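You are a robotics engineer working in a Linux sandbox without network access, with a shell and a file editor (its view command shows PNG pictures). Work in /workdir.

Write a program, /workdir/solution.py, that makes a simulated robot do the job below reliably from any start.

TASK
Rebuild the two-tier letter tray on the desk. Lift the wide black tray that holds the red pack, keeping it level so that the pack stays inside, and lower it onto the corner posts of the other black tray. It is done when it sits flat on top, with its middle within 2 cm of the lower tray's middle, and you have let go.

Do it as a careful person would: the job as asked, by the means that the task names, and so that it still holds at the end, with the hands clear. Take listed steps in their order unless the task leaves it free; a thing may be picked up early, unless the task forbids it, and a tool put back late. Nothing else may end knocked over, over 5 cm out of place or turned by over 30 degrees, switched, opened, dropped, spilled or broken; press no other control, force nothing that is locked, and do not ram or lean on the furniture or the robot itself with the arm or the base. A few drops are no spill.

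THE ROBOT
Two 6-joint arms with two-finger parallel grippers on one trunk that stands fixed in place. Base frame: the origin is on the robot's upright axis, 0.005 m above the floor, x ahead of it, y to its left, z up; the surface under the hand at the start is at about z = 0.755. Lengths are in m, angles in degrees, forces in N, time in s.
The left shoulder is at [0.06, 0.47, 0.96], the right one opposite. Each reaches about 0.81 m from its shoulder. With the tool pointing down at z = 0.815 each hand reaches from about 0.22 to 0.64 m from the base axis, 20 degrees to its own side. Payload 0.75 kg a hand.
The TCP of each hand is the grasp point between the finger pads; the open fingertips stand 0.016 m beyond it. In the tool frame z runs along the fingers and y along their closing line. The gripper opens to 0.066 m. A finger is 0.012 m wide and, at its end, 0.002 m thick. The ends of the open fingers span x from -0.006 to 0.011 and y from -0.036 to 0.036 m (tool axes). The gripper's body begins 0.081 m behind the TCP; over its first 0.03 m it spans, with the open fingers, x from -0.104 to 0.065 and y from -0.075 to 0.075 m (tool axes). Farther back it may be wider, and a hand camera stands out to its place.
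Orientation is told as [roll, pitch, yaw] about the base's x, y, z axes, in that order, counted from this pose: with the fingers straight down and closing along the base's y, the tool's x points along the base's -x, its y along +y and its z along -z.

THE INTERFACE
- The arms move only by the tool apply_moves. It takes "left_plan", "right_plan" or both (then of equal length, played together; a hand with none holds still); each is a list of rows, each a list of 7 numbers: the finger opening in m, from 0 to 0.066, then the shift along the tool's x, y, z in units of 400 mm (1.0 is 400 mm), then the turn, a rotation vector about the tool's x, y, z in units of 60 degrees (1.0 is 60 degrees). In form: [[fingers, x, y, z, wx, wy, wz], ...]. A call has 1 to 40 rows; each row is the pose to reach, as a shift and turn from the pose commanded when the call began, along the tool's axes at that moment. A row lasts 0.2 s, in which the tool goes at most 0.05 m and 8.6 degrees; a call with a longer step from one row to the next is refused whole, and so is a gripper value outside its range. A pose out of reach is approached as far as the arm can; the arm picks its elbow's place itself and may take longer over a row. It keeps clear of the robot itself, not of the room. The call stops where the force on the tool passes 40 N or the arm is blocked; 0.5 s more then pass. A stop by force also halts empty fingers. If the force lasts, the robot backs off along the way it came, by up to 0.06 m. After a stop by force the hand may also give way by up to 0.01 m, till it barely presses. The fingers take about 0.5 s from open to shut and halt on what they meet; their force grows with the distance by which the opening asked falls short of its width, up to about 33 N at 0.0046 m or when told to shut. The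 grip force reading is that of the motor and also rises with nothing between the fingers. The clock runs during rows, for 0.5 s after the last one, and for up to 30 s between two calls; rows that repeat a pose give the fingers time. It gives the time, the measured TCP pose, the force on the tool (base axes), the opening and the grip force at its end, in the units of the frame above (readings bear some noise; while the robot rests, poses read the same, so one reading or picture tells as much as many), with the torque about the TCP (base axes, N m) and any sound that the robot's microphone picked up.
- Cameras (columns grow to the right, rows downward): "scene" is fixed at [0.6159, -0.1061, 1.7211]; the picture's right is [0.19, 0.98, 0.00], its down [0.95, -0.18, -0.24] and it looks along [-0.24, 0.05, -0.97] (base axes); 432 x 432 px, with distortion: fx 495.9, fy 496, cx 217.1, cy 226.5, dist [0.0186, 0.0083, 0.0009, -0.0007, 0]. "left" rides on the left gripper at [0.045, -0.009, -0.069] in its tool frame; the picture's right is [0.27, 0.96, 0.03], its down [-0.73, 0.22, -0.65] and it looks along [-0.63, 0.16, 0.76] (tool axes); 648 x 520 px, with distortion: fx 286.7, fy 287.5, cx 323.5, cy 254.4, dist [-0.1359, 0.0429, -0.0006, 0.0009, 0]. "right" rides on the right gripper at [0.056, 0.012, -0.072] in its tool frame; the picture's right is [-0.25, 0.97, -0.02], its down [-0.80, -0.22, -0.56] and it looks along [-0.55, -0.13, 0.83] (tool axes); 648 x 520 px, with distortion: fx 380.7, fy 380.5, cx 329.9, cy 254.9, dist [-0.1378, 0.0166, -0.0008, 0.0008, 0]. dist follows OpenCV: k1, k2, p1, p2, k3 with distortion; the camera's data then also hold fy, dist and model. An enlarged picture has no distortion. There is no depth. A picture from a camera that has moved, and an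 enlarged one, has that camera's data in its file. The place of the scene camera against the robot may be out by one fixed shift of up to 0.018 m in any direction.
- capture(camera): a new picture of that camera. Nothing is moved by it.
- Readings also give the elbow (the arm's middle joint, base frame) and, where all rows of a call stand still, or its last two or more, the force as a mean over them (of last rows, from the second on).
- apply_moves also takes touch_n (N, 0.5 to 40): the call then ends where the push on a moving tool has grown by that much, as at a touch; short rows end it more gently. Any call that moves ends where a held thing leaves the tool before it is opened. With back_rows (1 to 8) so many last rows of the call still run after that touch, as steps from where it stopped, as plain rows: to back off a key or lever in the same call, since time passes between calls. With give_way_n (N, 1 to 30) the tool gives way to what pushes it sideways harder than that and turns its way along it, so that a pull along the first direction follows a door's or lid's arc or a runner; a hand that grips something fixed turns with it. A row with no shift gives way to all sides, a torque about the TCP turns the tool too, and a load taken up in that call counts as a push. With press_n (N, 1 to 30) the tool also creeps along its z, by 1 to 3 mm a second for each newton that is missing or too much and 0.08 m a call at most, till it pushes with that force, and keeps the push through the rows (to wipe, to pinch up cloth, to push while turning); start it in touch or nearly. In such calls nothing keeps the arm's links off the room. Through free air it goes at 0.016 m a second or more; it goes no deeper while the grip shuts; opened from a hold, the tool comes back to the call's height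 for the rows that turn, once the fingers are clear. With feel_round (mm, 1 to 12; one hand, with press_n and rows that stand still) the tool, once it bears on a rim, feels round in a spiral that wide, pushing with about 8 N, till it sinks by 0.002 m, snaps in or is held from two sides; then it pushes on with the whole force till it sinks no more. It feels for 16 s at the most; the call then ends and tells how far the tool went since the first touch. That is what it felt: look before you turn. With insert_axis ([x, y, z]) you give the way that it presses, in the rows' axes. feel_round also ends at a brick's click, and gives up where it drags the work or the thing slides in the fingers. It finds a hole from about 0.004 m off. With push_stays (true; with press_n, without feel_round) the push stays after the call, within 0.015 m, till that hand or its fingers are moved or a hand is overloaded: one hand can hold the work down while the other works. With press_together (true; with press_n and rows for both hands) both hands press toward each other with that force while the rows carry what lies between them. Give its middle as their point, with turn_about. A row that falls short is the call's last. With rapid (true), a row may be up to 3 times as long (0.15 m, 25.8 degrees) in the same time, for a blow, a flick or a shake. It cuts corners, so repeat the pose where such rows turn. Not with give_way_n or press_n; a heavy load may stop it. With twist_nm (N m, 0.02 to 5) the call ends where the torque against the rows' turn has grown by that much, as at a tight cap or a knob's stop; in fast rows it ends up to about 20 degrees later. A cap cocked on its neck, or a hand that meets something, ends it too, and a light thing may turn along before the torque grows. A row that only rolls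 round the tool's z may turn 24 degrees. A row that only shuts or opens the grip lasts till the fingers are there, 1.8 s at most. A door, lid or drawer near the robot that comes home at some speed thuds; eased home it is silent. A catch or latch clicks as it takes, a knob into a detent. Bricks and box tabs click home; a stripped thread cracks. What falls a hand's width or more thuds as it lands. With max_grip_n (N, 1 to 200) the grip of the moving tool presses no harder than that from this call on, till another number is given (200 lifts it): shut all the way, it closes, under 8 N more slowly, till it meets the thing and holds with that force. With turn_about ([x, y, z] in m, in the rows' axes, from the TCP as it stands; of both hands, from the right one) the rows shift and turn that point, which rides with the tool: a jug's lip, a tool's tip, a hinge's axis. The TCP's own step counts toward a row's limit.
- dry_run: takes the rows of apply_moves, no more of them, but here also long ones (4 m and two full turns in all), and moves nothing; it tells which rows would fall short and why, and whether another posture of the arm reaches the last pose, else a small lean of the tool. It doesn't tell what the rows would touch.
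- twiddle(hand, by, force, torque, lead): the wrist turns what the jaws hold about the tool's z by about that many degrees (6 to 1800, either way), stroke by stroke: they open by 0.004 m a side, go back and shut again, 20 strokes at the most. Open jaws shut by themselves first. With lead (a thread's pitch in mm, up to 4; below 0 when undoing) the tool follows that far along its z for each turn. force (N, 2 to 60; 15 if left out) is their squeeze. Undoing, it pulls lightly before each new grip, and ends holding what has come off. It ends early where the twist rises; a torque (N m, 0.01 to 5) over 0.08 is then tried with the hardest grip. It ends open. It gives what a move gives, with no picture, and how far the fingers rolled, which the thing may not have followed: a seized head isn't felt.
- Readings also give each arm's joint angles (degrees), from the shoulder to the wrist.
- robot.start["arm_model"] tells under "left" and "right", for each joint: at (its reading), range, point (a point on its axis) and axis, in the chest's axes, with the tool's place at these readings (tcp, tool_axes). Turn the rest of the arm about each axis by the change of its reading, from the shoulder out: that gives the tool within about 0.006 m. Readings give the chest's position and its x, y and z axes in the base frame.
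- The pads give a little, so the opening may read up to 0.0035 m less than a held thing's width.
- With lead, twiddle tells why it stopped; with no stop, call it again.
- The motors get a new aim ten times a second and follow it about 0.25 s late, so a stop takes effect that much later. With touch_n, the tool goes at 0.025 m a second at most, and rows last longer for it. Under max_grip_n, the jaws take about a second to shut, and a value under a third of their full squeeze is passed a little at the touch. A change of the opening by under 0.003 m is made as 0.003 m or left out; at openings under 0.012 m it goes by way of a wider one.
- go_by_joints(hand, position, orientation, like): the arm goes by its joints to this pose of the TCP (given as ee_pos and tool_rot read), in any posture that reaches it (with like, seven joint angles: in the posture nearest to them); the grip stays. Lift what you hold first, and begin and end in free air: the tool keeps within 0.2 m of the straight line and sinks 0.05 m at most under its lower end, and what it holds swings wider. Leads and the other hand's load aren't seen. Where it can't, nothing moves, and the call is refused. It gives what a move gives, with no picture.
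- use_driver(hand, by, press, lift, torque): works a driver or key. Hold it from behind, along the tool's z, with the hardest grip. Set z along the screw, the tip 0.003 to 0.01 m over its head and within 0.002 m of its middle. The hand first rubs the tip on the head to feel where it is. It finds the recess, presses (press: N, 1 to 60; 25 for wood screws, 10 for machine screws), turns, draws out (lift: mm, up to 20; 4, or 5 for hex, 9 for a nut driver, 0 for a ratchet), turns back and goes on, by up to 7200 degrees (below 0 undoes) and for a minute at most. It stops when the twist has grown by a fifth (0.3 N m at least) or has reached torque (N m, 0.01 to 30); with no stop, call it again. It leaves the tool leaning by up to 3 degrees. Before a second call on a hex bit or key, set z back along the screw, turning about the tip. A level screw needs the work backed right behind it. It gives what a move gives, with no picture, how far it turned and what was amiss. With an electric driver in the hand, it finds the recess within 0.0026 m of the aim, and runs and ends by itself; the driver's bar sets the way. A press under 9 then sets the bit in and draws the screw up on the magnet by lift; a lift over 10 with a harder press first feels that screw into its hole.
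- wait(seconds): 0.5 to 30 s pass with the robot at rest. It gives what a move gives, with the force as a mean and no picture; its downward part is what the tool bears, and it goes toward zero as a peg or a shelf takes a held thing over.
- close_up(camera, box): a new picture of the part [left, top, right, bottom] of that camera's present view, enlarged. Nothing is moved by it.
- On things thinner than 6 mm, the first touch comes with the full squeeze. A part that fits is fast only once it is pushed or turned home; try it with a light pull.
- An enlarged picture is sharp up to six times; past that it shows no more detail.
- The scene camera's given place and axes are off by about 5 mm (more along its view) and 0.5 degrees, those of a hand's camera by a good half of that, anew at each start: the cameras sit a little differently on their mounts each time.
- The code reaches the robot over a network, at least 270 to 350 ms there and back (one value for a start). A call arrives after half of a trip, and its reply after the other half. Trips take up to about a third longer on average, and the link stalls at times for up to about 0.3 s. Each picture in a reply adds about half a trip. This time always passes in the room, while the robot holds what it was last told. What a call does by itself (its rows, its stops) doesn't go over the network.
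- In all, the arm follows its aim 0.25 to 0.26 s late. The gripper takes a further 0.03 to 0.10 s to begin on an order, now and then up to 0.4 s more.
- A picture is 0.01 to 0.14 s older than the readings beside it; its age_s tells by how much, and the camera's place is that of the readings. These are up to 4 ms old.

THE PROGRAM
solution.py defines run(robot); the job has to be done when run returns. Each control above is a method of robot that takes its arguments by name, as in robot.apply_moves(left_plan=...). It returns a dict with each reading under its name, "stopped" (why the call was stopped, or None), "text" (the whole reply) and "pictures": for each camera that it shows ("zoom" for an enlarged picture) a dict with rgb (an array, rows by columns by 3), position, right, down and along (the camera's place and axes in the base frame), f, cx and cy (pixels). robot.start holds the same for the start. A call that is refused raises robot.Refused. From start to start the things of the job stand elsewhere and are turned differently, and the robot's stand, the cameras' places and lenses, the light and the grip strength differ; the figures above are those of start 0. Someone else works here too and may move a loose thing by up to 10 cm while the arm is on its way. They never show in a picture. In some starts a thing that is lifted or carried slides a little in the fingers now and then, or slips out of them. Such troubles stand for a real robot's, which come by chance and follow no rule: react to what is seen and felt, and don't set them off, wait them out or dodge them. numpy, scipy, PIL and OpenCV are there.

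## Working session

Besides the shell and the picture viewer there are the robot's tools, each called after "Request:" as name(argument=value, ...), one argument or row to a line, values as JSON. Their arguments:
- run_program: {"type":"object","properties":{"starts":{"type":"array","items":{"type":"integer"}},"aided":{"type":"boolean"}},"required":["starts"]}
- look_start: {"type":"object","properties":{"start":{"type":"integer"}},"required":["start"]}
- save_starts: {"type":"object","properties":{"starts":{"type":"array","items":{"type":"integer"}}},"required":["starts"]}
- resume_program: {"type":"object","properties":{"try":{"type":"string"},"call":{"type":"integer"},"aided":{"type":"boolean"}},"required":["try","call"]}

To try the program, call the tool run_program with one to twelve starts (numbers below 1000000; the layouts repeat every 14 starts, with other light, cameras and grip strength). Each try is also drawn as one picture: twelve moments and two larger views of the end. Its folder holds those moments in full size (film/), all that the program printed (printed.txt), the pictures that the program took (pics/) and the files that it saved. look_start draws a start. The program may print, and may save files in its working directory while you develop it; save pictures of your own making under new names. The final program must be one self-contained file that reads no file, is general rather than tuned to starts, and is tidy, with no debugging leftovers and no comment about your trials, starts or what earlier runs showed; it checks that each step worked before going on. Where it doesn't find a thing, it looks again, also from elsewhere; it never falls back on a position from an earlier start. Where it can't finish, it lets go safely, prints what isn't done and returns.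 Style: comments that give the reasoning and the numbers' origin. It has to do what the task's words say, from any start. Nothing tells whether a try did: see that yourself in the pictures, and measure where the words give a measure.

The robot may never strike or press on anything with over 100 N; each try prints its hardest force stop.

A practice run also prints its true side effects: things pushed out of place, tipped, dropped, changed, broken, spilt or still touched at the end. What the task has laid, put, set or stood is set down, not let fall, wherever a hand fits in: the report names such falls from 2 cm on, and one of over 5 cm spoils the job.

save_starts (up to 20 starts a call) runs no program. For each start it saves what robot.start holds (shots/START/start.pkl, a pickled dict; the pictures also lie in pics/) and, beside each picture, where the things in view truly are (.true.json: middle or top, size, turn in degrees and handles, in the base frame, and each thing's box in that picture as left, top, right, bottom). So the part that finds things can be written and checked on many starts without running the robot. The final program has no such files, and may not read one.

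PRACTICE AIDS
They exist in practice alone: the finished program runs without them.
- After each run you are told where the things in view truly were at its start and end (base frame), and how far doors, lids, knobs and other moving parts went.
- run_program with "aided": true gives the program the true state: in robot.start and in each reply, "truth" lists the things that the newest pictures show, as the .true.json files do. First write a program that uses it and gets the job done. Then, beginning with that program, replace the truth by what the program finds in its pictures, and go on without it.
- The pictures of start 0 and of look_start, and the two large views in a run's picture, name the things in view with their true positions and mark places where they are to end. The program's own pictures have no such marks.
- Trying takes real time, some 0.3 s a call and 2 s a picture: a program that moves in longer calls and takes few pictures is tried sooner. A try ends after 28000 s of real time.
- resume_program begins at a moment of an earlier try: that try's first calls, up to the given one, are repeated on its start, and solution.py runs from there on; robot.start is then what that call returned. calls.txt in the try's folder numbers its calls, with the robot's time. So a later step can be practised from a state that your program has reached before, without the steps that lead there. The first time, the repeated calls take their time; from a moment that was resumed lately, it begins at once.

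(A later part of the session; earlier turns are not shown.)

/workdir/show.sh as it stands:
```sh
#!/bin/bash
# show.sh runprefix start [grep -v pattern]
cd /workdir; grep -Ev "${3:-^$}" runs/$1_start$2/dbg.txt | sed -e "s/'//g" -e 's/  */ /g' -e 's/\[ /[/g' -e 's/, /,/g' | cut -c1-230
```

```bash
cd /workdir && for s in 28 6 7 4 11; do echo == $s; ./show.sh 012 $s | grep -E 'INJECT|TROUBLE|fine|legs| lower [0-9]|put down' | sed 's/lower @.*//; s/which is not.*thickness//' | tail -n +3 | cut -c1-150; ./show.sh 012 $s | grep -E 'SEATED' | sed -n '1p;$p'; done
```

```text
== 28
34 43s lower 0.2 <s0.99 d0.2 q1.63 e286> sight 1.00
34 43s legs [(right/-1/0/-9/17,25,11)]
44 61s INJECT DROP @(471 -181 877 -52.3 0.0) 
46 66s TROUBLE the right fingers are 0.0 mm apart, | {u: (466,-184,827,-52,12)}
56 77s fine [<s1.00 d0.3 q1.68 e336>,<s0.64 d0.4 q0.91 e74>] @(474 -198 832 -52.5 12.3)
74 110s lower 0.2 <s0.97 d0.3 q1.69 e230> sight 0.80
74 110s legs [(right/-1/180/18/17,25,7)]
75 116s INJECT DROP @(443 -157 877 -53.2 0.0) 
77 121s TROUBLE the right fingers are 0.0 mm apart, | {u: (436,-159,832,-53,14)}
87 133s fine [<s0.99 d0.3 q1.64 e321>,<s0.66 d0.4 q0.97 e94>] @(445 -173 837 -53.3 13.9)
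108 169s lower 0.1 <s0.97 d0.3 q1.69 e212> sight 0.76 | {u: (432,-151,872,-54,1)}
108 169s legs [(right/-1/180/18/30,25,6)]
161 225s fine [<s0.98 d0.5 q1.69 e303>,<s0.67 d0.6 q1.11 e125>] @(462 50 852 -84.1 0.2)
14 7s SEATED? along [68.3 304.0] across [96.0 -223.6] above [-59.3 -59.7 -59.3 -59.8]
162 225s SEATED? along [-3.1 -2.5] across [0.7 -0.0] above [1.5 0.5 3.6 2.5]
== 6
33 41s lower 0.0 <s1.00 d0.2 q1.75 e297> sight 1.00
33 41s legs [(right/1/0/25/30,25,12)]
34 47s INJECT DROP @(498 -286 877 9.9 0.0) 
36 51s TROUBLE the right fingers are 0.0 mm apart, | {u: (489,-300,784,10,0)}
46 61s fine [<s1.00 d0.3 q1.77 e330>,<s0.71 d0.3 q1.22 e161>] @(497 -286 786 9.7 0.4)
51 61s lower 0.1 <s1.00 d0.2 q1.74 e295> sight 1.00
69 96s lower 0.1 <s1.00 d0.2 q1.76 e300> sight 1.00
69 96s legs [(right/1/0/25/30,25,11)]
73 106s INJECT DROP @(450 -198 877 18.2 0.0) 
75 109s TROUBLE the right fingers are 0.0 mm apart, | {u: (441,-211,785,18,1)}
85 120s fine [<s0.82 d0.5 q1.27 e165>,<s1.00 d0.4 q1.78 e310>] @(450 -196 789 18.3 1.1)
90 120s lower 0.0 <s1.00 d0.2 q1.75 e255> sight 0.83
106 152s lower 0.2 <s1.00 d0.2 q1.73 e252> sight 0.82
106 152s legs [(right/-1/0/0/30,8,3),(left/1/0/0/30,18,7)]
230 286s fine [<s0.98 d0.3 q1.59 e251>,<s0.87 d0.4 q1.23 e152>] @(519 61 849 84.9 0.7)
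14 7s SEATED? along [-402.0 -638.0] across [-306.1 13.9] above [-60.2 -59.9 -61.5 -61.2]
231 286s SEATED? along [-1.1 -0.5] across [-0.2 -1.1] above [-0.0 1.2 -0.8 0.4]
== 7
37 41s lower 0.2 <s0.99 d0.2 q1.67 e306> sight 1.00 | {u: (480,-173,871,4,0)}
37 41s legs [(right/-1/0/0/17,16,4),(left/1/0/9/30,10,3)]
38 47s INJECT DROP @(450 -180 873 2.9 0.0) 
40 51s TROUBLE the right fingers are 0.0 mm apart, | {u: (440,-174,788,3,0)}
50 60s fine [<s0.98 d0.4 q1.54 e234>,<s0.69 d0.7 q1.06 e100>] @(452 -181 789 3.1 0.9)
55 60s lower 0.1 <s0.99 d0.2 q1.71 e319> sight 1.00
77 97s lower 0.0 <s0.99 d0.2 q1.66 e305> sight 1.00
77 97s legs [(right/-1/0/0/30,13,4),(left/1/0/0/30,13,4)]
78 102s INJECT DROP @(446 -136 873 2.6 0.0) 
80 106s TROUBLE the right fingers are 0.0 mm apart, | {u: (436,-132,788,3,0)}
90 116s fine [<s0.98 d0.4 q1.46 e214>,<s0.70 d0.7 q1.00 e84>] @(449 -139 789 2.5 0.9)
95 116s lower 0.0 <s0.99 d0.2 q1.67 e292> sight 1.00
116 151s lower 0.0 <s0.99 d0.2 q1.63 e246> sight 0.89
116 151s legs [(right/-1/0/25/30,25,6)]
165 201s fine [<s0.89 d0.3 q1.45 e238>,<s0.54 d0.5 q0.85 e47>] @(481 128 845 -4.8 0.3)
170 201s fine [<s0.68 d0.7 q1.04 e97>,<s0.72 d0.5 q0.79 e25>] @(484 113 876 -5.9 9.2)
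175 201s fine [<s0.78 d1.5 q1.37 e158>,<s0.98 d1.6 q1.37 e119>] @(908 321 769 -171.1 0.2)
180 201s fine [<s0.73 d8.2 q1.17 e110>,<s0.78 d8.6 q1.07 e75>] @(860 358 765 -81.1 0.3)
14 8s SEATED? along [25.8 62.5] across [-280.8 -330.6] above [-58.1 -57.9 -59.2 -59.0]
181 201s SEATED? along [1.7 3.1] across [3.4 1.3] above [0.9 0.7 0.3 0.1]
== 4
34 38s lower 0.1 <s0.99 d0.2 q1.77 e317> sight 1.00
34 38s legs [(right/-1/0/-9/30,25,7)]
38 48s INJECT DROP @(394 -220 880 -8.5 0.0) 
40 52s TROUBLE the right fingers are 0.0 mm apart, | {u: (396,-215,824,-11,17)}
50 62s fine [<s0.98 d0.2 q1.68 e326>,<s0.63 d0.3 q1.10 e128>] @(393 -227 829 -11.3 16.9)
76 97s lower 0.2 <s1.00 d0.3 q1.84 e200> sight 0.60
76 97s legs [(right/-1/0/-18/17,25,5)]
86 117s INJECT DROP @(421 -46 880 -14.6 0.0) 
88 120s TROUBLE the right fingers are 0.0 mm apart, | {u: (428,-28,820,-18,15)}
98 131s fine [<s0.99 d0.2 q1.63 e311>,<s0.77 d0.3 q1.00 e96>] @(424 -40 824 -18.2 15.4)
127 175s lower 0.2 <s1.00 d0.3 q1.79 e121> sight 0.37
127 175s legs [(right/-1/180/-9/30,25,2)]
163 217s fine [<s0.95 d0.3 q1.64 e305>,<s0.65 d0.5 q1.19 e151>] @(475 -47 852 -18.6 1.1)
14 7s SEATED? along [-8.5 44.1] across [-259.9 -331.1] above [-60.7 -60.7 -61.1 -61.1]
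164 217s SEATED? along [1.1 1.4] across [0.5 0.0] above [-2.1 -4.2 5.0 2.8]
== 11
34 41s lower 0.1 <s0.99 d0.2 q1.63 e278> sight 1.00
34 41s legs [(left/1/0/25/30,25,6)]
38 51s INJECT DROP @(501 59 881 -2.7 0.0) 
46 59s INJECT DROP @(501 59 881 -2.7 0.0) 
53 62s TROUBLE the tray has slid too far in the fingers
55 67s put down @(502 67 832 -3.0 16.5)
65 78s fine [<s0.94 d0.3 q1.52 e270>,<s0.62 d0.4 q0.98 e90>] @(502 70 830 -2.3 17.7)
89 115s lower 5.0 <s1.00 d0.3 q1.57 e180> sight 0.67 | {u: (487,74,874,-3,1)}
89 115s legs [(left/1/0/9/30,25,5)]
147 169s fine [<s0.99 d0.4 q1.60 e270>,<s0.68 d0.6 q1.07 e110>] @(540 266 854 -5.1 0.4)
14 7s SEATED? along [-0.6 15.9] across [-300.0 -322.3] above [-59.8 -62.4 -60.0 -62.6]
148 169s SEATED? along [1.6 1.4] across [-0.5 -0.3] above [0.8 0.8 0.2 0.2]
```

```bash
cd /workdir && cat build.sh drop.sh show.sh && wc -l dev/*.py && cat dev/p1_geometry.py
```

```text
#!/bin/bash
cd /workdir
if [ "$1" = final ]; then cat dev/p[0-9]_*.py | grep -v '# DBG$' > solution.py; else cat dev/p[0-9]_*.py dev/devtail.py > solution.py; fi
python3 -m py_compile solution.py && wc -l solution.py
#!/bin/bash
cd /workdir; (cat dev/p[0-9]_*.py; echo "SEED,NDROP,PDROP=$1,$2,$3"; cat dev/exp_drop.py dev/devtail.py) > solution.py; python3 -m py_compile solution.py
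#!/bin/bash
# show.sh runprefix start [grep -v pattern]
cd /workdir; grep -Ev "${3:-^$}" runs/$1_start$2/dbg.txt | sed -e "s/'//g" -e 's/  */ /g' -e 's/\[ /[/g' -e 's/, /,/g' | cut -c1-230
   13 dev/an1.py
   43 dev/devtail.py
   48 dev/exp_base.py
   18 dev/exp_drop.py
   31 dev/exp_grip.py
   39 dev/lib.py
  177 dev/p1_geometry.py
  293 dev/p2_vision.py
  173 dev/p3_arm.py
  209 dev/p4_plan.py
  451 dev/p5_job.py
   14 dev/t1.py
    7 dev/t2.py
   16 dev/t3.py
   20 dev/t4.py
    9 dev/t4b.py
    5 dev/t5.py
   16 dev/t6.py
   20 dev/t7.py
   15 dev/t8.py
   23 dev/t9.py
 1640 total
import contextlib
import copy
import itertools

import cv2
import numpy as np
from scipy import ndimage, optimize
from scipy.spatial.transform import Rotation

# ---------------------------------------------------------------------------
# Poses: 4 x 4 matrices; lengths in m, angles in degrees.
# ---------------------------------------------------------------------------


def pose(at=(0, 0, 0), turn=(0, 0, 0)):
    """The pose at a place, turned by a rotation vector."""
    T = np.eye(4)
    T[:3, :3] = cv2.Rodrigues(np.radians(np.asarray(turn, float)))[0]
    T[:3, 3] = at
    return T


def about(axis, angle):
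    return pose(turn=np.eye(3)["xyz".index(axis)] * angle)


def inv(T):
    return np.linalg.inv(T)


def carry(T, points):
    return np.asarray(points) @ T[:3, :3].T + T[:3, 3]


def nudged(T, step):
    """T shifted by step[:3] and turned about its origin by step[3:] (base axes)."""
    out = pose(turn=step[3:]) @ T
    out[:3, 3] = T[:3, 3] + step[:3]
    return out


def step_to(A, B):
    """The step for which nudged(A, step) is B."""
    turn = Rotation.from_matrix(B[:3, :3] @ A[:3, :3].T).as_rotvec(degrees=True)
    return np.r_[B[:3, 3] - A[:3, 3], turn]


def raised(T, height):
    return pose((0, 0, height)) @ T


def yaw_of(T):
    return np.degrees(np.arctan2(T[1, 0], T[0, 0]))


def tilt_of(T):
    return np.degrees(np.arccos(np.clip(T[2, 2], -1, 1)))


def levelled(T):
    return pose(T[:3, 3], (0, 0, yaw_of(T)))


def wrapped(angle):
    return (angle + 180) % 360 - 180


def norm(v):
    return np.linalg.norm(v, axis=-1)


def box(low, high):
    """A convex solid as rows (normal, offset): inside, normal . p + offset <= 0."""
    return np.c_[np.r_[np.eye(3), -np.eye(3)], np.r_[-np.asarray(high), low]]


def face(normal, point):
    normal = np.asarray(normal) / norm(normal)
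    return [np.r_[normal, -normal @ point]]


def placed(solids, T):
    return [solid @ inv(T) for solid in solids]


def hidden(eye, points, solids):
    """Which points lie behind one of the solids, seen from the eye."""
    out = np.zeros(len(points), bool)
    for solid in solids:
        rate = (points - eye) @ solid[:, :3].T + 1e-12
        meet = -(solid[:, :3] @ eye + solid[:, 3]) / rate
        enter = np.where(rate < 0, meet, 0).max(1)
        leave = np.where(rate > 0, meet, 1).min(1)
        out |= enter < leave
    return out


# ---------------------------------------------------------------------------
# The tray, an A4 letter tray measured in close-ups. Its origin is the middle
# of its underside; x runs from the open end to the back wall, z up.
# ---------------------------------------------------------------------------

HALF_LENGTH, HALF_WIDTH, HEIGHT = 0.160, 0.118, 0.060
SIDE_WALL, BACK_WALL, FLOOR = 0.0046, 0.003, 0.003     # thicknesses
BEVEL_LENGTH, NOSE_HEIGHT = 0.050, 0.017               # side walls at the open end
BALANCE_X = 0.010                                      # centre of mass, with the pack
PACK_TOP = 0.022                                       # the pack is 19 mm thick
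PACK_FACE = 0.096                                      # its red face is nearly square


def tray_edges():
    """The convex edges: their ends, their two faces' normals, and whether they are on
    the tray's outside."""
    x, y, z = HALF_LENGTH, HALF_WIDTH, HEIGHT
    inner = y - SIDE_WALL
    profile = [(-x, 0), (-x, NOSE_HEIGHT), (BEVEL_LENGTH - x, z), (x, z), (x, 0), (-x, 0)]
    edges = []
    for side in (-1, 1):
        for across, line, out in ((y, profile, 1), (inner, profile[:4], -1)):
            corners = np.array([(a, side * across, b) for a, b in line])
            edges += [(a, b, np.cross(b - a, (0, 1, 0)) / norm(b - a), (0, side * out, 0), out > 0)
                      for a, b in zip(corners, corners[1:])]
    for a, b, ahead in ((-x, 0, -1), (-x, FLOOR, -1), (x, 0, 1), (x, z, 1), (x - BACK_WALL, z, -1)):
        edges.append(((a, -inner, b), (a, inner, b), (0, 0, 1 if b else -1), (ahead, 0, 0),
                      abs(a) == x))
    return (np.array([edge[:2] for edge in edges]), np.array([edge[2:4] for edge in edges]),
            np.array([edge[4] for edge in edges]))


def tray_parts():
    """The floor and the three walls as convex solids."""
    x, y, z = HALF_LENGTH, HALF_WIDTH, HEIGHT
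    bevel = face((NOSE_HEIGHT - z, 0, BEVEL_LENGTH), (-x, 0, NOSE_HEIGHT))
    return [box((-x, -y, 0), (x, y, FLOOR)),
            box((x - BACK_WALL, -y, 0), (x, y, z)),
            np.r_[box((-x, -y, 0), (x, SIDE_WALL - y, z)), bevel],
            np.r_[box((-x, y - SIDE_WALL, 0), (x, y, z)), bevel]]


EDGE_ENDS, EDGE_FACES, EDGE_OUTSIDE = tray_edges()
TRAY_PARTS = tray_parts()
CORNERS = np.array([(x * HALF_LENGTH, y * HALF_WIDTH, 0) for x in (1, -1) for y in (1, -1)])
FOOT_POINTS = np.array([(x * HALF_LENGTH, y * HALF_WIDTH, 0, 1)
                        for x, y in itertools.product(np.linspace(-1, 1, 5), repeat=2)
                        if max(abs(x), abs(y)) == 1])
# Every centimetre along the outer edges that face upward.
RIM_POINTS = np.concatenate([np.linspace(a, b, int(norm(b - a) / 0.01) + 1) for a, b in
                             EDGE_ENDS[EDGE_OUTSIDE & (EDGE_FACES[:, 0, 2] > 0.5)]])


def gap(A, B):
    """How far apart, seen from above, the corners of two poses of a tray are."""
    return norm((carry(A, CORNERS) - carry(B, CORNERS))[:, :2]).max()


def seat_on(lower, upper):
    """The upper tray's place on the lower one, the way round that is nearer to it."""
    turned = abs(wrapped(yaw_of(upper) - yaw_of(lower))) > 90
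    return lower @ pose((0, 0, HEIGHT), (0, 0, 180 * turned))


def misfit(lower, upper):
    """How far each corner of the upper tray is from its seat: along, across, above."""
    return carry(inv(seat_on(lower, upper)) @ upper, CORNERS) - CORNERS


def at_rest(lower, upper):
    """How the upper tray would lie if put straight down: with its centre of mass as
    low as the desk under its corners and the lower tray's rim allow."""
    place = levelled(inv(lower) @ upper)
    place[2, 3] = 0
    rim = carry(inv(place), RIM_POINTS)
    props = np.r_[CORNERS, rim[(abs(rim[:, :2]) < CORNERS[0, :2] + SIDE_WALL).all(1)]]
    slope = (-0.5, 0.5)             # steeper, it would slide off the rim
    a, b, z = optimize.linprog((BALANCE_X, 0, 1), -np.c_[props[:, :2], np.ones(len(props))],
                               -props[:, 2], bounds=[slope, slope, (0, None)]).x
    return lower @ place @ pose((0, 0, z), np.degrees(np.arctan((b, -a, 0))))
```

```bash
cd /workdir && cat dev/p2_vision.py
```

```text
# ---------------------------------------------------------------------------
# Seeing
# ---------------------------------------------------------------------------


class View:
    """A picture, its camera, and the solids that are known to be in the way."""

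    def __init__(self, picture, blockers=(), frame=np.eye(4)):
        self.rgb = np.array(picture["rgb"], np.float32)
        self.eye = carry(frame, picture["position"])
        self.axes = np.array([picture[k] for k in ("right", "down", "along")]) @ frame[:3, :3].T
        self.focal = np.array([picture["f"], picture.get("fy", picture["f"])], float)
        self.centre = np.array([picture["cx"], picture["cy"]], float)
        self.lens = np.array(picture.get("dist", np.zeros(5)), float)
        self.size = np.array(self.rgb.shape[1::-1])
        self.blockers = list(blockers)

    def project(self, points):
        """Pixels of points; far outside the picture for those out of the lens's field."""
        local = (points - self.eye) @ self.axes.T
        depth = np.maximum(local[..., 2], 1e-3)
        x, y = local[..., 0] / depth, local[..., 1] / depth
        k1, k2, p1, p2, k3 = self.lens
        r2 = x * x + y * y
        gain = 1 + r2 * (k1 + r2 * (k2 + r2 * k3))
        bent = np.stack([x * gain + 2 * p1 * x * y + p2 * (r2 + 2 * x * x),
                         y * gain + 2 * p2 * x * y + p1 * (r2 + 2 * y * y)], -1)
        # Past about 58 degrees off the axis the lens polynomial may fold back.
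        return np.where((r2 < 2.5)[..., None], bent * self.focal + self.centre, -1e4)

    def holds(self, pixels, margin=0):
        return ((pixels >= margin) & (pixels <= self.size - 1 - margin)).all(-1)

    def sample(self, pixels, image):
        return cv2.remap(image, pixels.astype(np.float32), None, cv2.INTER_LINEAR,
                         borderMode=cv2.BORDER_REPLICATE)

    def pixels_per_m(self, point):
        return self.focal[0] / norm(point - self.eye)

    def shrunk(self, times):
        small = copy.copy(self)
        small.rgb = cv2.resize(self.rgb, None, fx=1 / times, fy=1 / times,
                               interpolation=cv2.INTER_AREA)
        small.focal, small.centre = self.focal / times, (self.centre + 0.5) / times - 0.5
        small.size = np.array(small.rgb.shape[1::-1])
        return small

    def behind(self, tray, margin=0.004):
        """The same view with one more tray in the way, grown by what it may be off."""
        view = copy.copy(self)
        if tray is not None:
            grown = [part - (0, 0, 0, margin) for part in TRAY_PARTS]
            view.blockers = self.blockers + placed(grown, tray)
        return view

    def shows(self, points):
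        return self.holds(self.project(points)) & ~hidden(self.eye, points, self.blockers)


PIECE = 12          # px of edge that are averaged into one measurement
FINE = 0.5          # px between the samples across an edge
CHANCE = 0.7        # the score that a model gets on clutter; on a tray it gets about 1.6
GRAZING = 0.15      # sine of the angle under which a glossy wall only mirrors the desk


def edge_pieces(view, T):
    """The visible pieces of a tray's edges: their pixels, their normals, how they
    move with a step of the tray, and whether they are part of its outline (then
    the normal points outward)."""
    pieces, outline = [], []
    for (a, b), faces, outside in zip(carry(T, EDGE_ENDS), EDGE_FACES @ T[:3, :3].T, EDGE_OUTSIDE):
        middle = (a + b) / 2
        to_eye = (view.eye - middle) / norm(view.eye - middle)
        facing = faces @ to_eye
        if facing.max() > GRAZING:
            length = norm(np.cross(b - a, to_eye)) * view.pixels_per_m(middle)
            n = min(int(length / PIECE + 0.3), 80)
            pieces += [(a + (b - a) * (k + 0.5) / n, (b - a) / norm(b - a), faces[facing.argmin()])
                       for k in range(n)]
            outline += [outside and facing.min() <= GRAZING] * n
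    pieces = np.reshape(pieces, (-1, 3, 3))
    points = pieces[:, 0]
    # Tested 1 mm ahead of the edge, so that the edge does not hide itself.
    ahead = points - 0.001 * (points - view.eye) / norm(points - view.eye)[:, None]
    keep = view.holds(view.project(points), PIECE / 2) & view.behind(T, 0).shows(ahead)
    points, ways, outward = pieces[keep].swapaxes(0, 1)

    pixels = view.project(points)
    normals = (view.project(points + 1e-4 * ways) - pixels)[:, ::-1] * (1, -1)
    normals /= norm(normals)[:, None] + 1e-12
    by_shift = np.stack([((view.project(points + 1e-5 * e) - pixels) * normals).sum(1) / 1e-5
                         for e in np.eye(3)], 1)
    sign = np.where((by_shift * outward).sum(1, keepdims=True) < 0, -1, 1)
    by_turn = np.radians(np.cross(points - T[:3, 3], by_shift))
    return pixels, sign * normals, sign * np.c_[by_shift, by_turn], np.array(outline, bool)[keep]


def edge_peaks(view, pixels, normals, outline, offsets):
    """For each piece and offset along its normal: how clearly the picture has an
    edge there (0 to 1), and that edge's exact offset."""
    along = normals[:, ::-1] * (1, -1)
    across = pixels[:, None] + normals[:, None] * offsets[:, None]
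    strip = np.mean([view.sample(across + k * along[:, None], view.rgb)
                     for k in np.linspace(-0.45, 0.45, 10) * PIECE], 0)
    slope = ndimage.gaussian_filter1d(strip, 0.6 / FINE, axis=1, order=1) / FINE
    size = np.sqrt((slope ** 2).mean(2))
    before, after = np.roll(size, 1, 1), np.roll(size, -1, 1)
    peak = (size > before) & (size >= after) & view.holds(across, 1)
    peak[:, [0, -1]] = False
    exact = offsets + FINE * peak * (after - before) / (2 * (2 * size - before - after) + 1e-9)
    # An edge has to stand out from the halo that a camera's sharpening draws within
    # 3 px of a stronger one, and from the grain. Edges between black faces are
    # faint, so each is weighed against the brightness round it.
    halo = 0.3 * ndimage.maximum_filter1d(size, int(6 / FINE) + 1, axis=1)
    grain = 2 * np.percentile(size, 20) + 0.2
    clear = np.maximum(size - np.maximum(halo, grain), 0)
    strength = peak * clear / (clear + grain + 0.4 * np.sqrt(strip.mean(2)))
    # A black tray is seldom lighter than what lies beyond its outline.
    return strength * np.where(outline[:, None] & (slope.mean(2) < 0), 0.3, 1), exact


class Fit:
    """A tray's pose; the share of its visible outline that pictures confirm; and
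    how far (m) its corners may be off, going by the edges that were found."""

    def __init__(self, T, support=0.0, doubt=np.inf, score=0.0, pieces=1):
        self.T, self.support, self.doubt, self.score = T, support, doubt, score
        self.evidence = (score - CHANCE) * pieces


def fit_once(views, T, expected, spread, reach, tries):
    """Moves the model from T onto the edges that lie within reach (px).

    For small steps the edges move in proportion to the step, so many guesses can be
    drawn to the edges at once. The first ones are random; later ones hop from the
    best so far, so that the fit does not stay on the wrong face of a wall."""
    offsets = np.arange(-reach, reach + FINE, FINE)
    found = []
    for view in views:
        pixels, normals, motion, outline = edge_pieces(view, T)
        if len(pixels):
            found.append((motion, outline, *edge_peaks(view, pixels, normals, outline, offsets)))
    if sum(f[1].sum() for f in found) < 10 or not any(f[2].any() for f in found):
        return Fit(T)
    motion, outline, strength, exact = (np.concatenate(f) for f in zip(*found))
    share = np.where(outline, 1.0, 0.6)
    products = (motion[:, :, None] * motion[:, None]).reshape(-1, 36)
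    prior, home = inv(spread), step_to(T, expected)
    rows = np.arange(len(motion)) * len(offsets)
    widths = [w for w in (5.6, 2.8) if w <= reach / 5] + [1.4, 0.7]
    pulls, aims = {}, {}
    for width in widths:
        kernel = np.exp(-0.5 * np.minimum(((offsets[:, None] - offsets) / width) ** 2, 60))
        pulls[width] = (strength @ kernel).ravel()
        aims[width] = ((strength * exact) @ kernel).ravel() / (pulls[width] + 1e-9)

    def cells(steps):
        at = np.rint((steps @ motion.T + reach) / FINE)
        return rows + np.clip(at, 0, len(offsets) - 1).astype(int)

    def settle(steps, widths):
        for width in np.repeat(widths, 4):
            at = cells(steps)
            pull = pulls[width][at]
            weight = share * pull / (pull + 0.15) / width ** 2
            stiffness = (weight @ products).reshape(-1, 6, 6) + prior
            load = (weight * aims[width][at]) @ motion + prior @ home
            steps = np.linalg.solve(stiffness, load[..., None])[..., 0]
        met = pulls[0.7][cells(steps)]
        score = np.log1p(met / 0.15) @ share - ((steps - home) @ prior * (steps - home)).sum(1)
        k = score.argmax()
        return score[k], steps[k], met[k], stiffness[k]

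    best = settle(np.zeros((1, 6)), [0.7, 0.7])
    random = np.random.default_rng(0)
    scatter = inv(prior + products.mean(0).reshape(6, 6) / (reach / 5) ** 2)
    give = motion @ inv(prior + motion.T @ motion)     # moves one piece, the others least
    give /= (give * motion).sum(1, keepdims=True) + 1e-12
    for stage in range(4 if tries else 0):
        if stage == 0:
            trial = settle(random.normal(size=(tries, 6)) @ np.linalg.cholesky(scatter).T, widths)
        else:
            odds = strength.ravel().astype(float) ** 2
            peak = random.choice(strength.size, tries, p=odds / odds.sum())
            piece = peak // len(offsets)
            miss = exact.ravel()[peak] - motion[piece] @ best[1]
            trial = settle(best[1] + give[piece] * miss[:, None], [1.4, 0.7])
        best = max(best, trial, key=lambda result: result[0])
    score, step, met, stiffness = best
    variance = np.diag(inv(stiffness))
    doubt = np.sqrt(variance[:3].sum() + variance[3:].sum() * np.radians(HALF_LENGTH) ** 2)
    return Fit(nudged(T, step), (met[outline] > 0.1).mean(), doubt, score / share.sum(), share.sum())


def spread_of(shift, turn, tilt=None, lift=None, pivot=(0, 0, 0)):
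    """The covariance of a step that may well come to shift (m) and turn, or to tilt
    and lift where these differ; it turns about pivot (from the tray's origin)."""
    tilt, lift = tilt or turn, lift or shift
    lever = np.eye(6)
    lever[:3, 3:] = np.radians(np.cross(pivot, np.eye(3))).T
    return lever @ np.diag(np.square([shift, shift, lift, tilt, tilt, turn])) @ lever.T


def fit_tray(views, expected, spread, first=None):
    """The tray near an expected pose; the search begins there or at first."""
    variance = np.diag(spread)
    likely = np.sqrt(variance[:2].max()) + np.radians(np.sqrt(variance[5])) * HALF_WIDTH
    scale = max(view.pixels_per_m(expected[:3, 3]) for view in views)
    wide = int(np.clip(2 * scale * likely, 12, 60))
    fit = Fit(expected if first is None else first)
    for reach, tries in ((wide, 120), (max(wide // 2, 12), 60), (12, 0)):
        fit = fit_once(views, fit.T, expected, spread, reach, tries)
    return fit


def best_of(fits):
    return max(fits, key=lambda fit: fit.evidence)


def find_pack(view, T):
    """The middle of the pack's red face in a tray's frame, or None.

    Glare may bleach the red to cream, so the face is told by its size and by being
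    redder or lighter than the floor on three sides; a wall may hide the fourth."""
    cell = 0.004
    ticks = np.arange(-55, 56) * cell
    flat = np.stack(np.meshgrid(ticks, ticks, [PACK_TOP], indexing="ij"), -1)[:, :, 0]
    red, green, _ = cv2.split(cv2.GaussianBlur(view.rgb, (0, 0), 1))
    glow = np.log(np.maximum(3 * red - 2 * green, 0) + 40)
    half = round(PACK_FACE / 2 / cell)
    best, place = 0.11, None            # between print on paper (0.05) and a bleached pack (0.2)
    for yaw in range(0, 90, 10):
        spots = carry(pose(turn=(0, 0, yaw)), flat)
        laid = view.sample(view.project(carry(T, spots)), glow)
        floor = (abs(spots[..., :2]) < (HALF_LENGTH, HALF_WIDTH - 0.025)).all(-1)
        # The face covers a sixth of the floor; what covers over a quarter is not the pack.
        laid = np.maximum(laid, np.percentile(laid[floor], 75))
        steps = []
        for axis, side in itertools.product((0, 1), (-1, 1)):
            line = ndimage.uniform_filter1d(laid, 2 * half - 6, axis=1 - axis)
            inner, outer = (np.roll(line, side * (half + k), axis) for k in (-3, 3))
            steps.append(inner - outer)
        contrast = np.sort(steps, 0)[1] * floor
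        if contrast.max() > best:
            best, place = contrast.max(), spots.reshape(-1, 3)[contrast.argmax()]
    find_pack.best = best  # DBG
    return place


def tray_guesses(view, floor_z, count):
    """Level poses at which the picture shows a dark-rimmed box of a tray's size.

    For each heading the picture is laid out flat, once at the height of the rim and
    once at that of the underside, so that the outline becomes rows and columns."""
    cell = 0.004
    ticks = np.arange(-190, 191) * cell              # covers all that the arms reach
    flat = np.stack(np.meshgrid(ticks, ticks, [0.0], indexing="ij"), -1)[:, :, 0]
    middle = np.array([0.45, 0, floor_z])
    grey = cv2.GaussianBlur(np.sqrt(view.rgb.mean(2) + 6), (0, 0), 0.8)
    maps = [view.sample(view.project(flat + middle + (0, 0, z)), grey) for z in (0, HEIGHT)]
    halves = [round(HALF_LENGTH / cell), round(HALF_WIDTH / cell)]
    guesses = []
    for yaw in range(0, 180, 3):
        frame = pose(middle, (0, 0, yaw))
        eye = carry(inv(frame), view.eye)
        warp = cv2.getRotationMatrix2D((190, 190), -yaw, 1)
        turned = [cv2.warpAffine(m, warp, m.shape, borderMode=cv2.BORDER_REPLICATE) for m in maps]
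        walls, ends = {}, {}
        for axis, side in itertools.product((0, 1), (-1, 1)):
            low, high = (np.tanh(np.maximum(side * np.gradient(m, axis=axis), 0) / 0.5)
                         for m in turned)
            # Seen from outside, a wall's outline is its foot; from inside, its rim.
            outside = np.expand_dims(side * (eye[axis] - ticks) > 0, 1 - axis)
            for store, edge in ((walls, np.where(outside, low, high)), (ends, low)):
                line = ndimage.uniform_filter1d(edge, 2 * halves[1 - axis], axis=1 - axis)
                store[axis, side] = np.roll(np.sqrt(line + 0.01), -side * halves[axis], axis)
        for back in (1, -1):
            score = walls[1, 1] + walls[1, -1] + walls[0, back] + 0.6 * ends[0, -back]
            tops = np.argwhere((score == cv2.dilate(score, np.ones((9, 9)))) & (score > 1.8))
            guesses += [(score[i, j], frame @ pose(flat[i, j], (0, 0, 90 - 90 * back)))
                        for i, j in tops]
    chosen = []
    for _, T in sorted(guesses, key=lambda guess: -guess[0]):
        if all(norm(T[:3, 3] - C[:3, 3]) > 0.025 or abs(wrapped(yaw_of(T) - yaw_of(C))) > 12
               for C in chosen):
            chosen.append(T)
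            if len(chosen) == count:
                break
    return chosen
```

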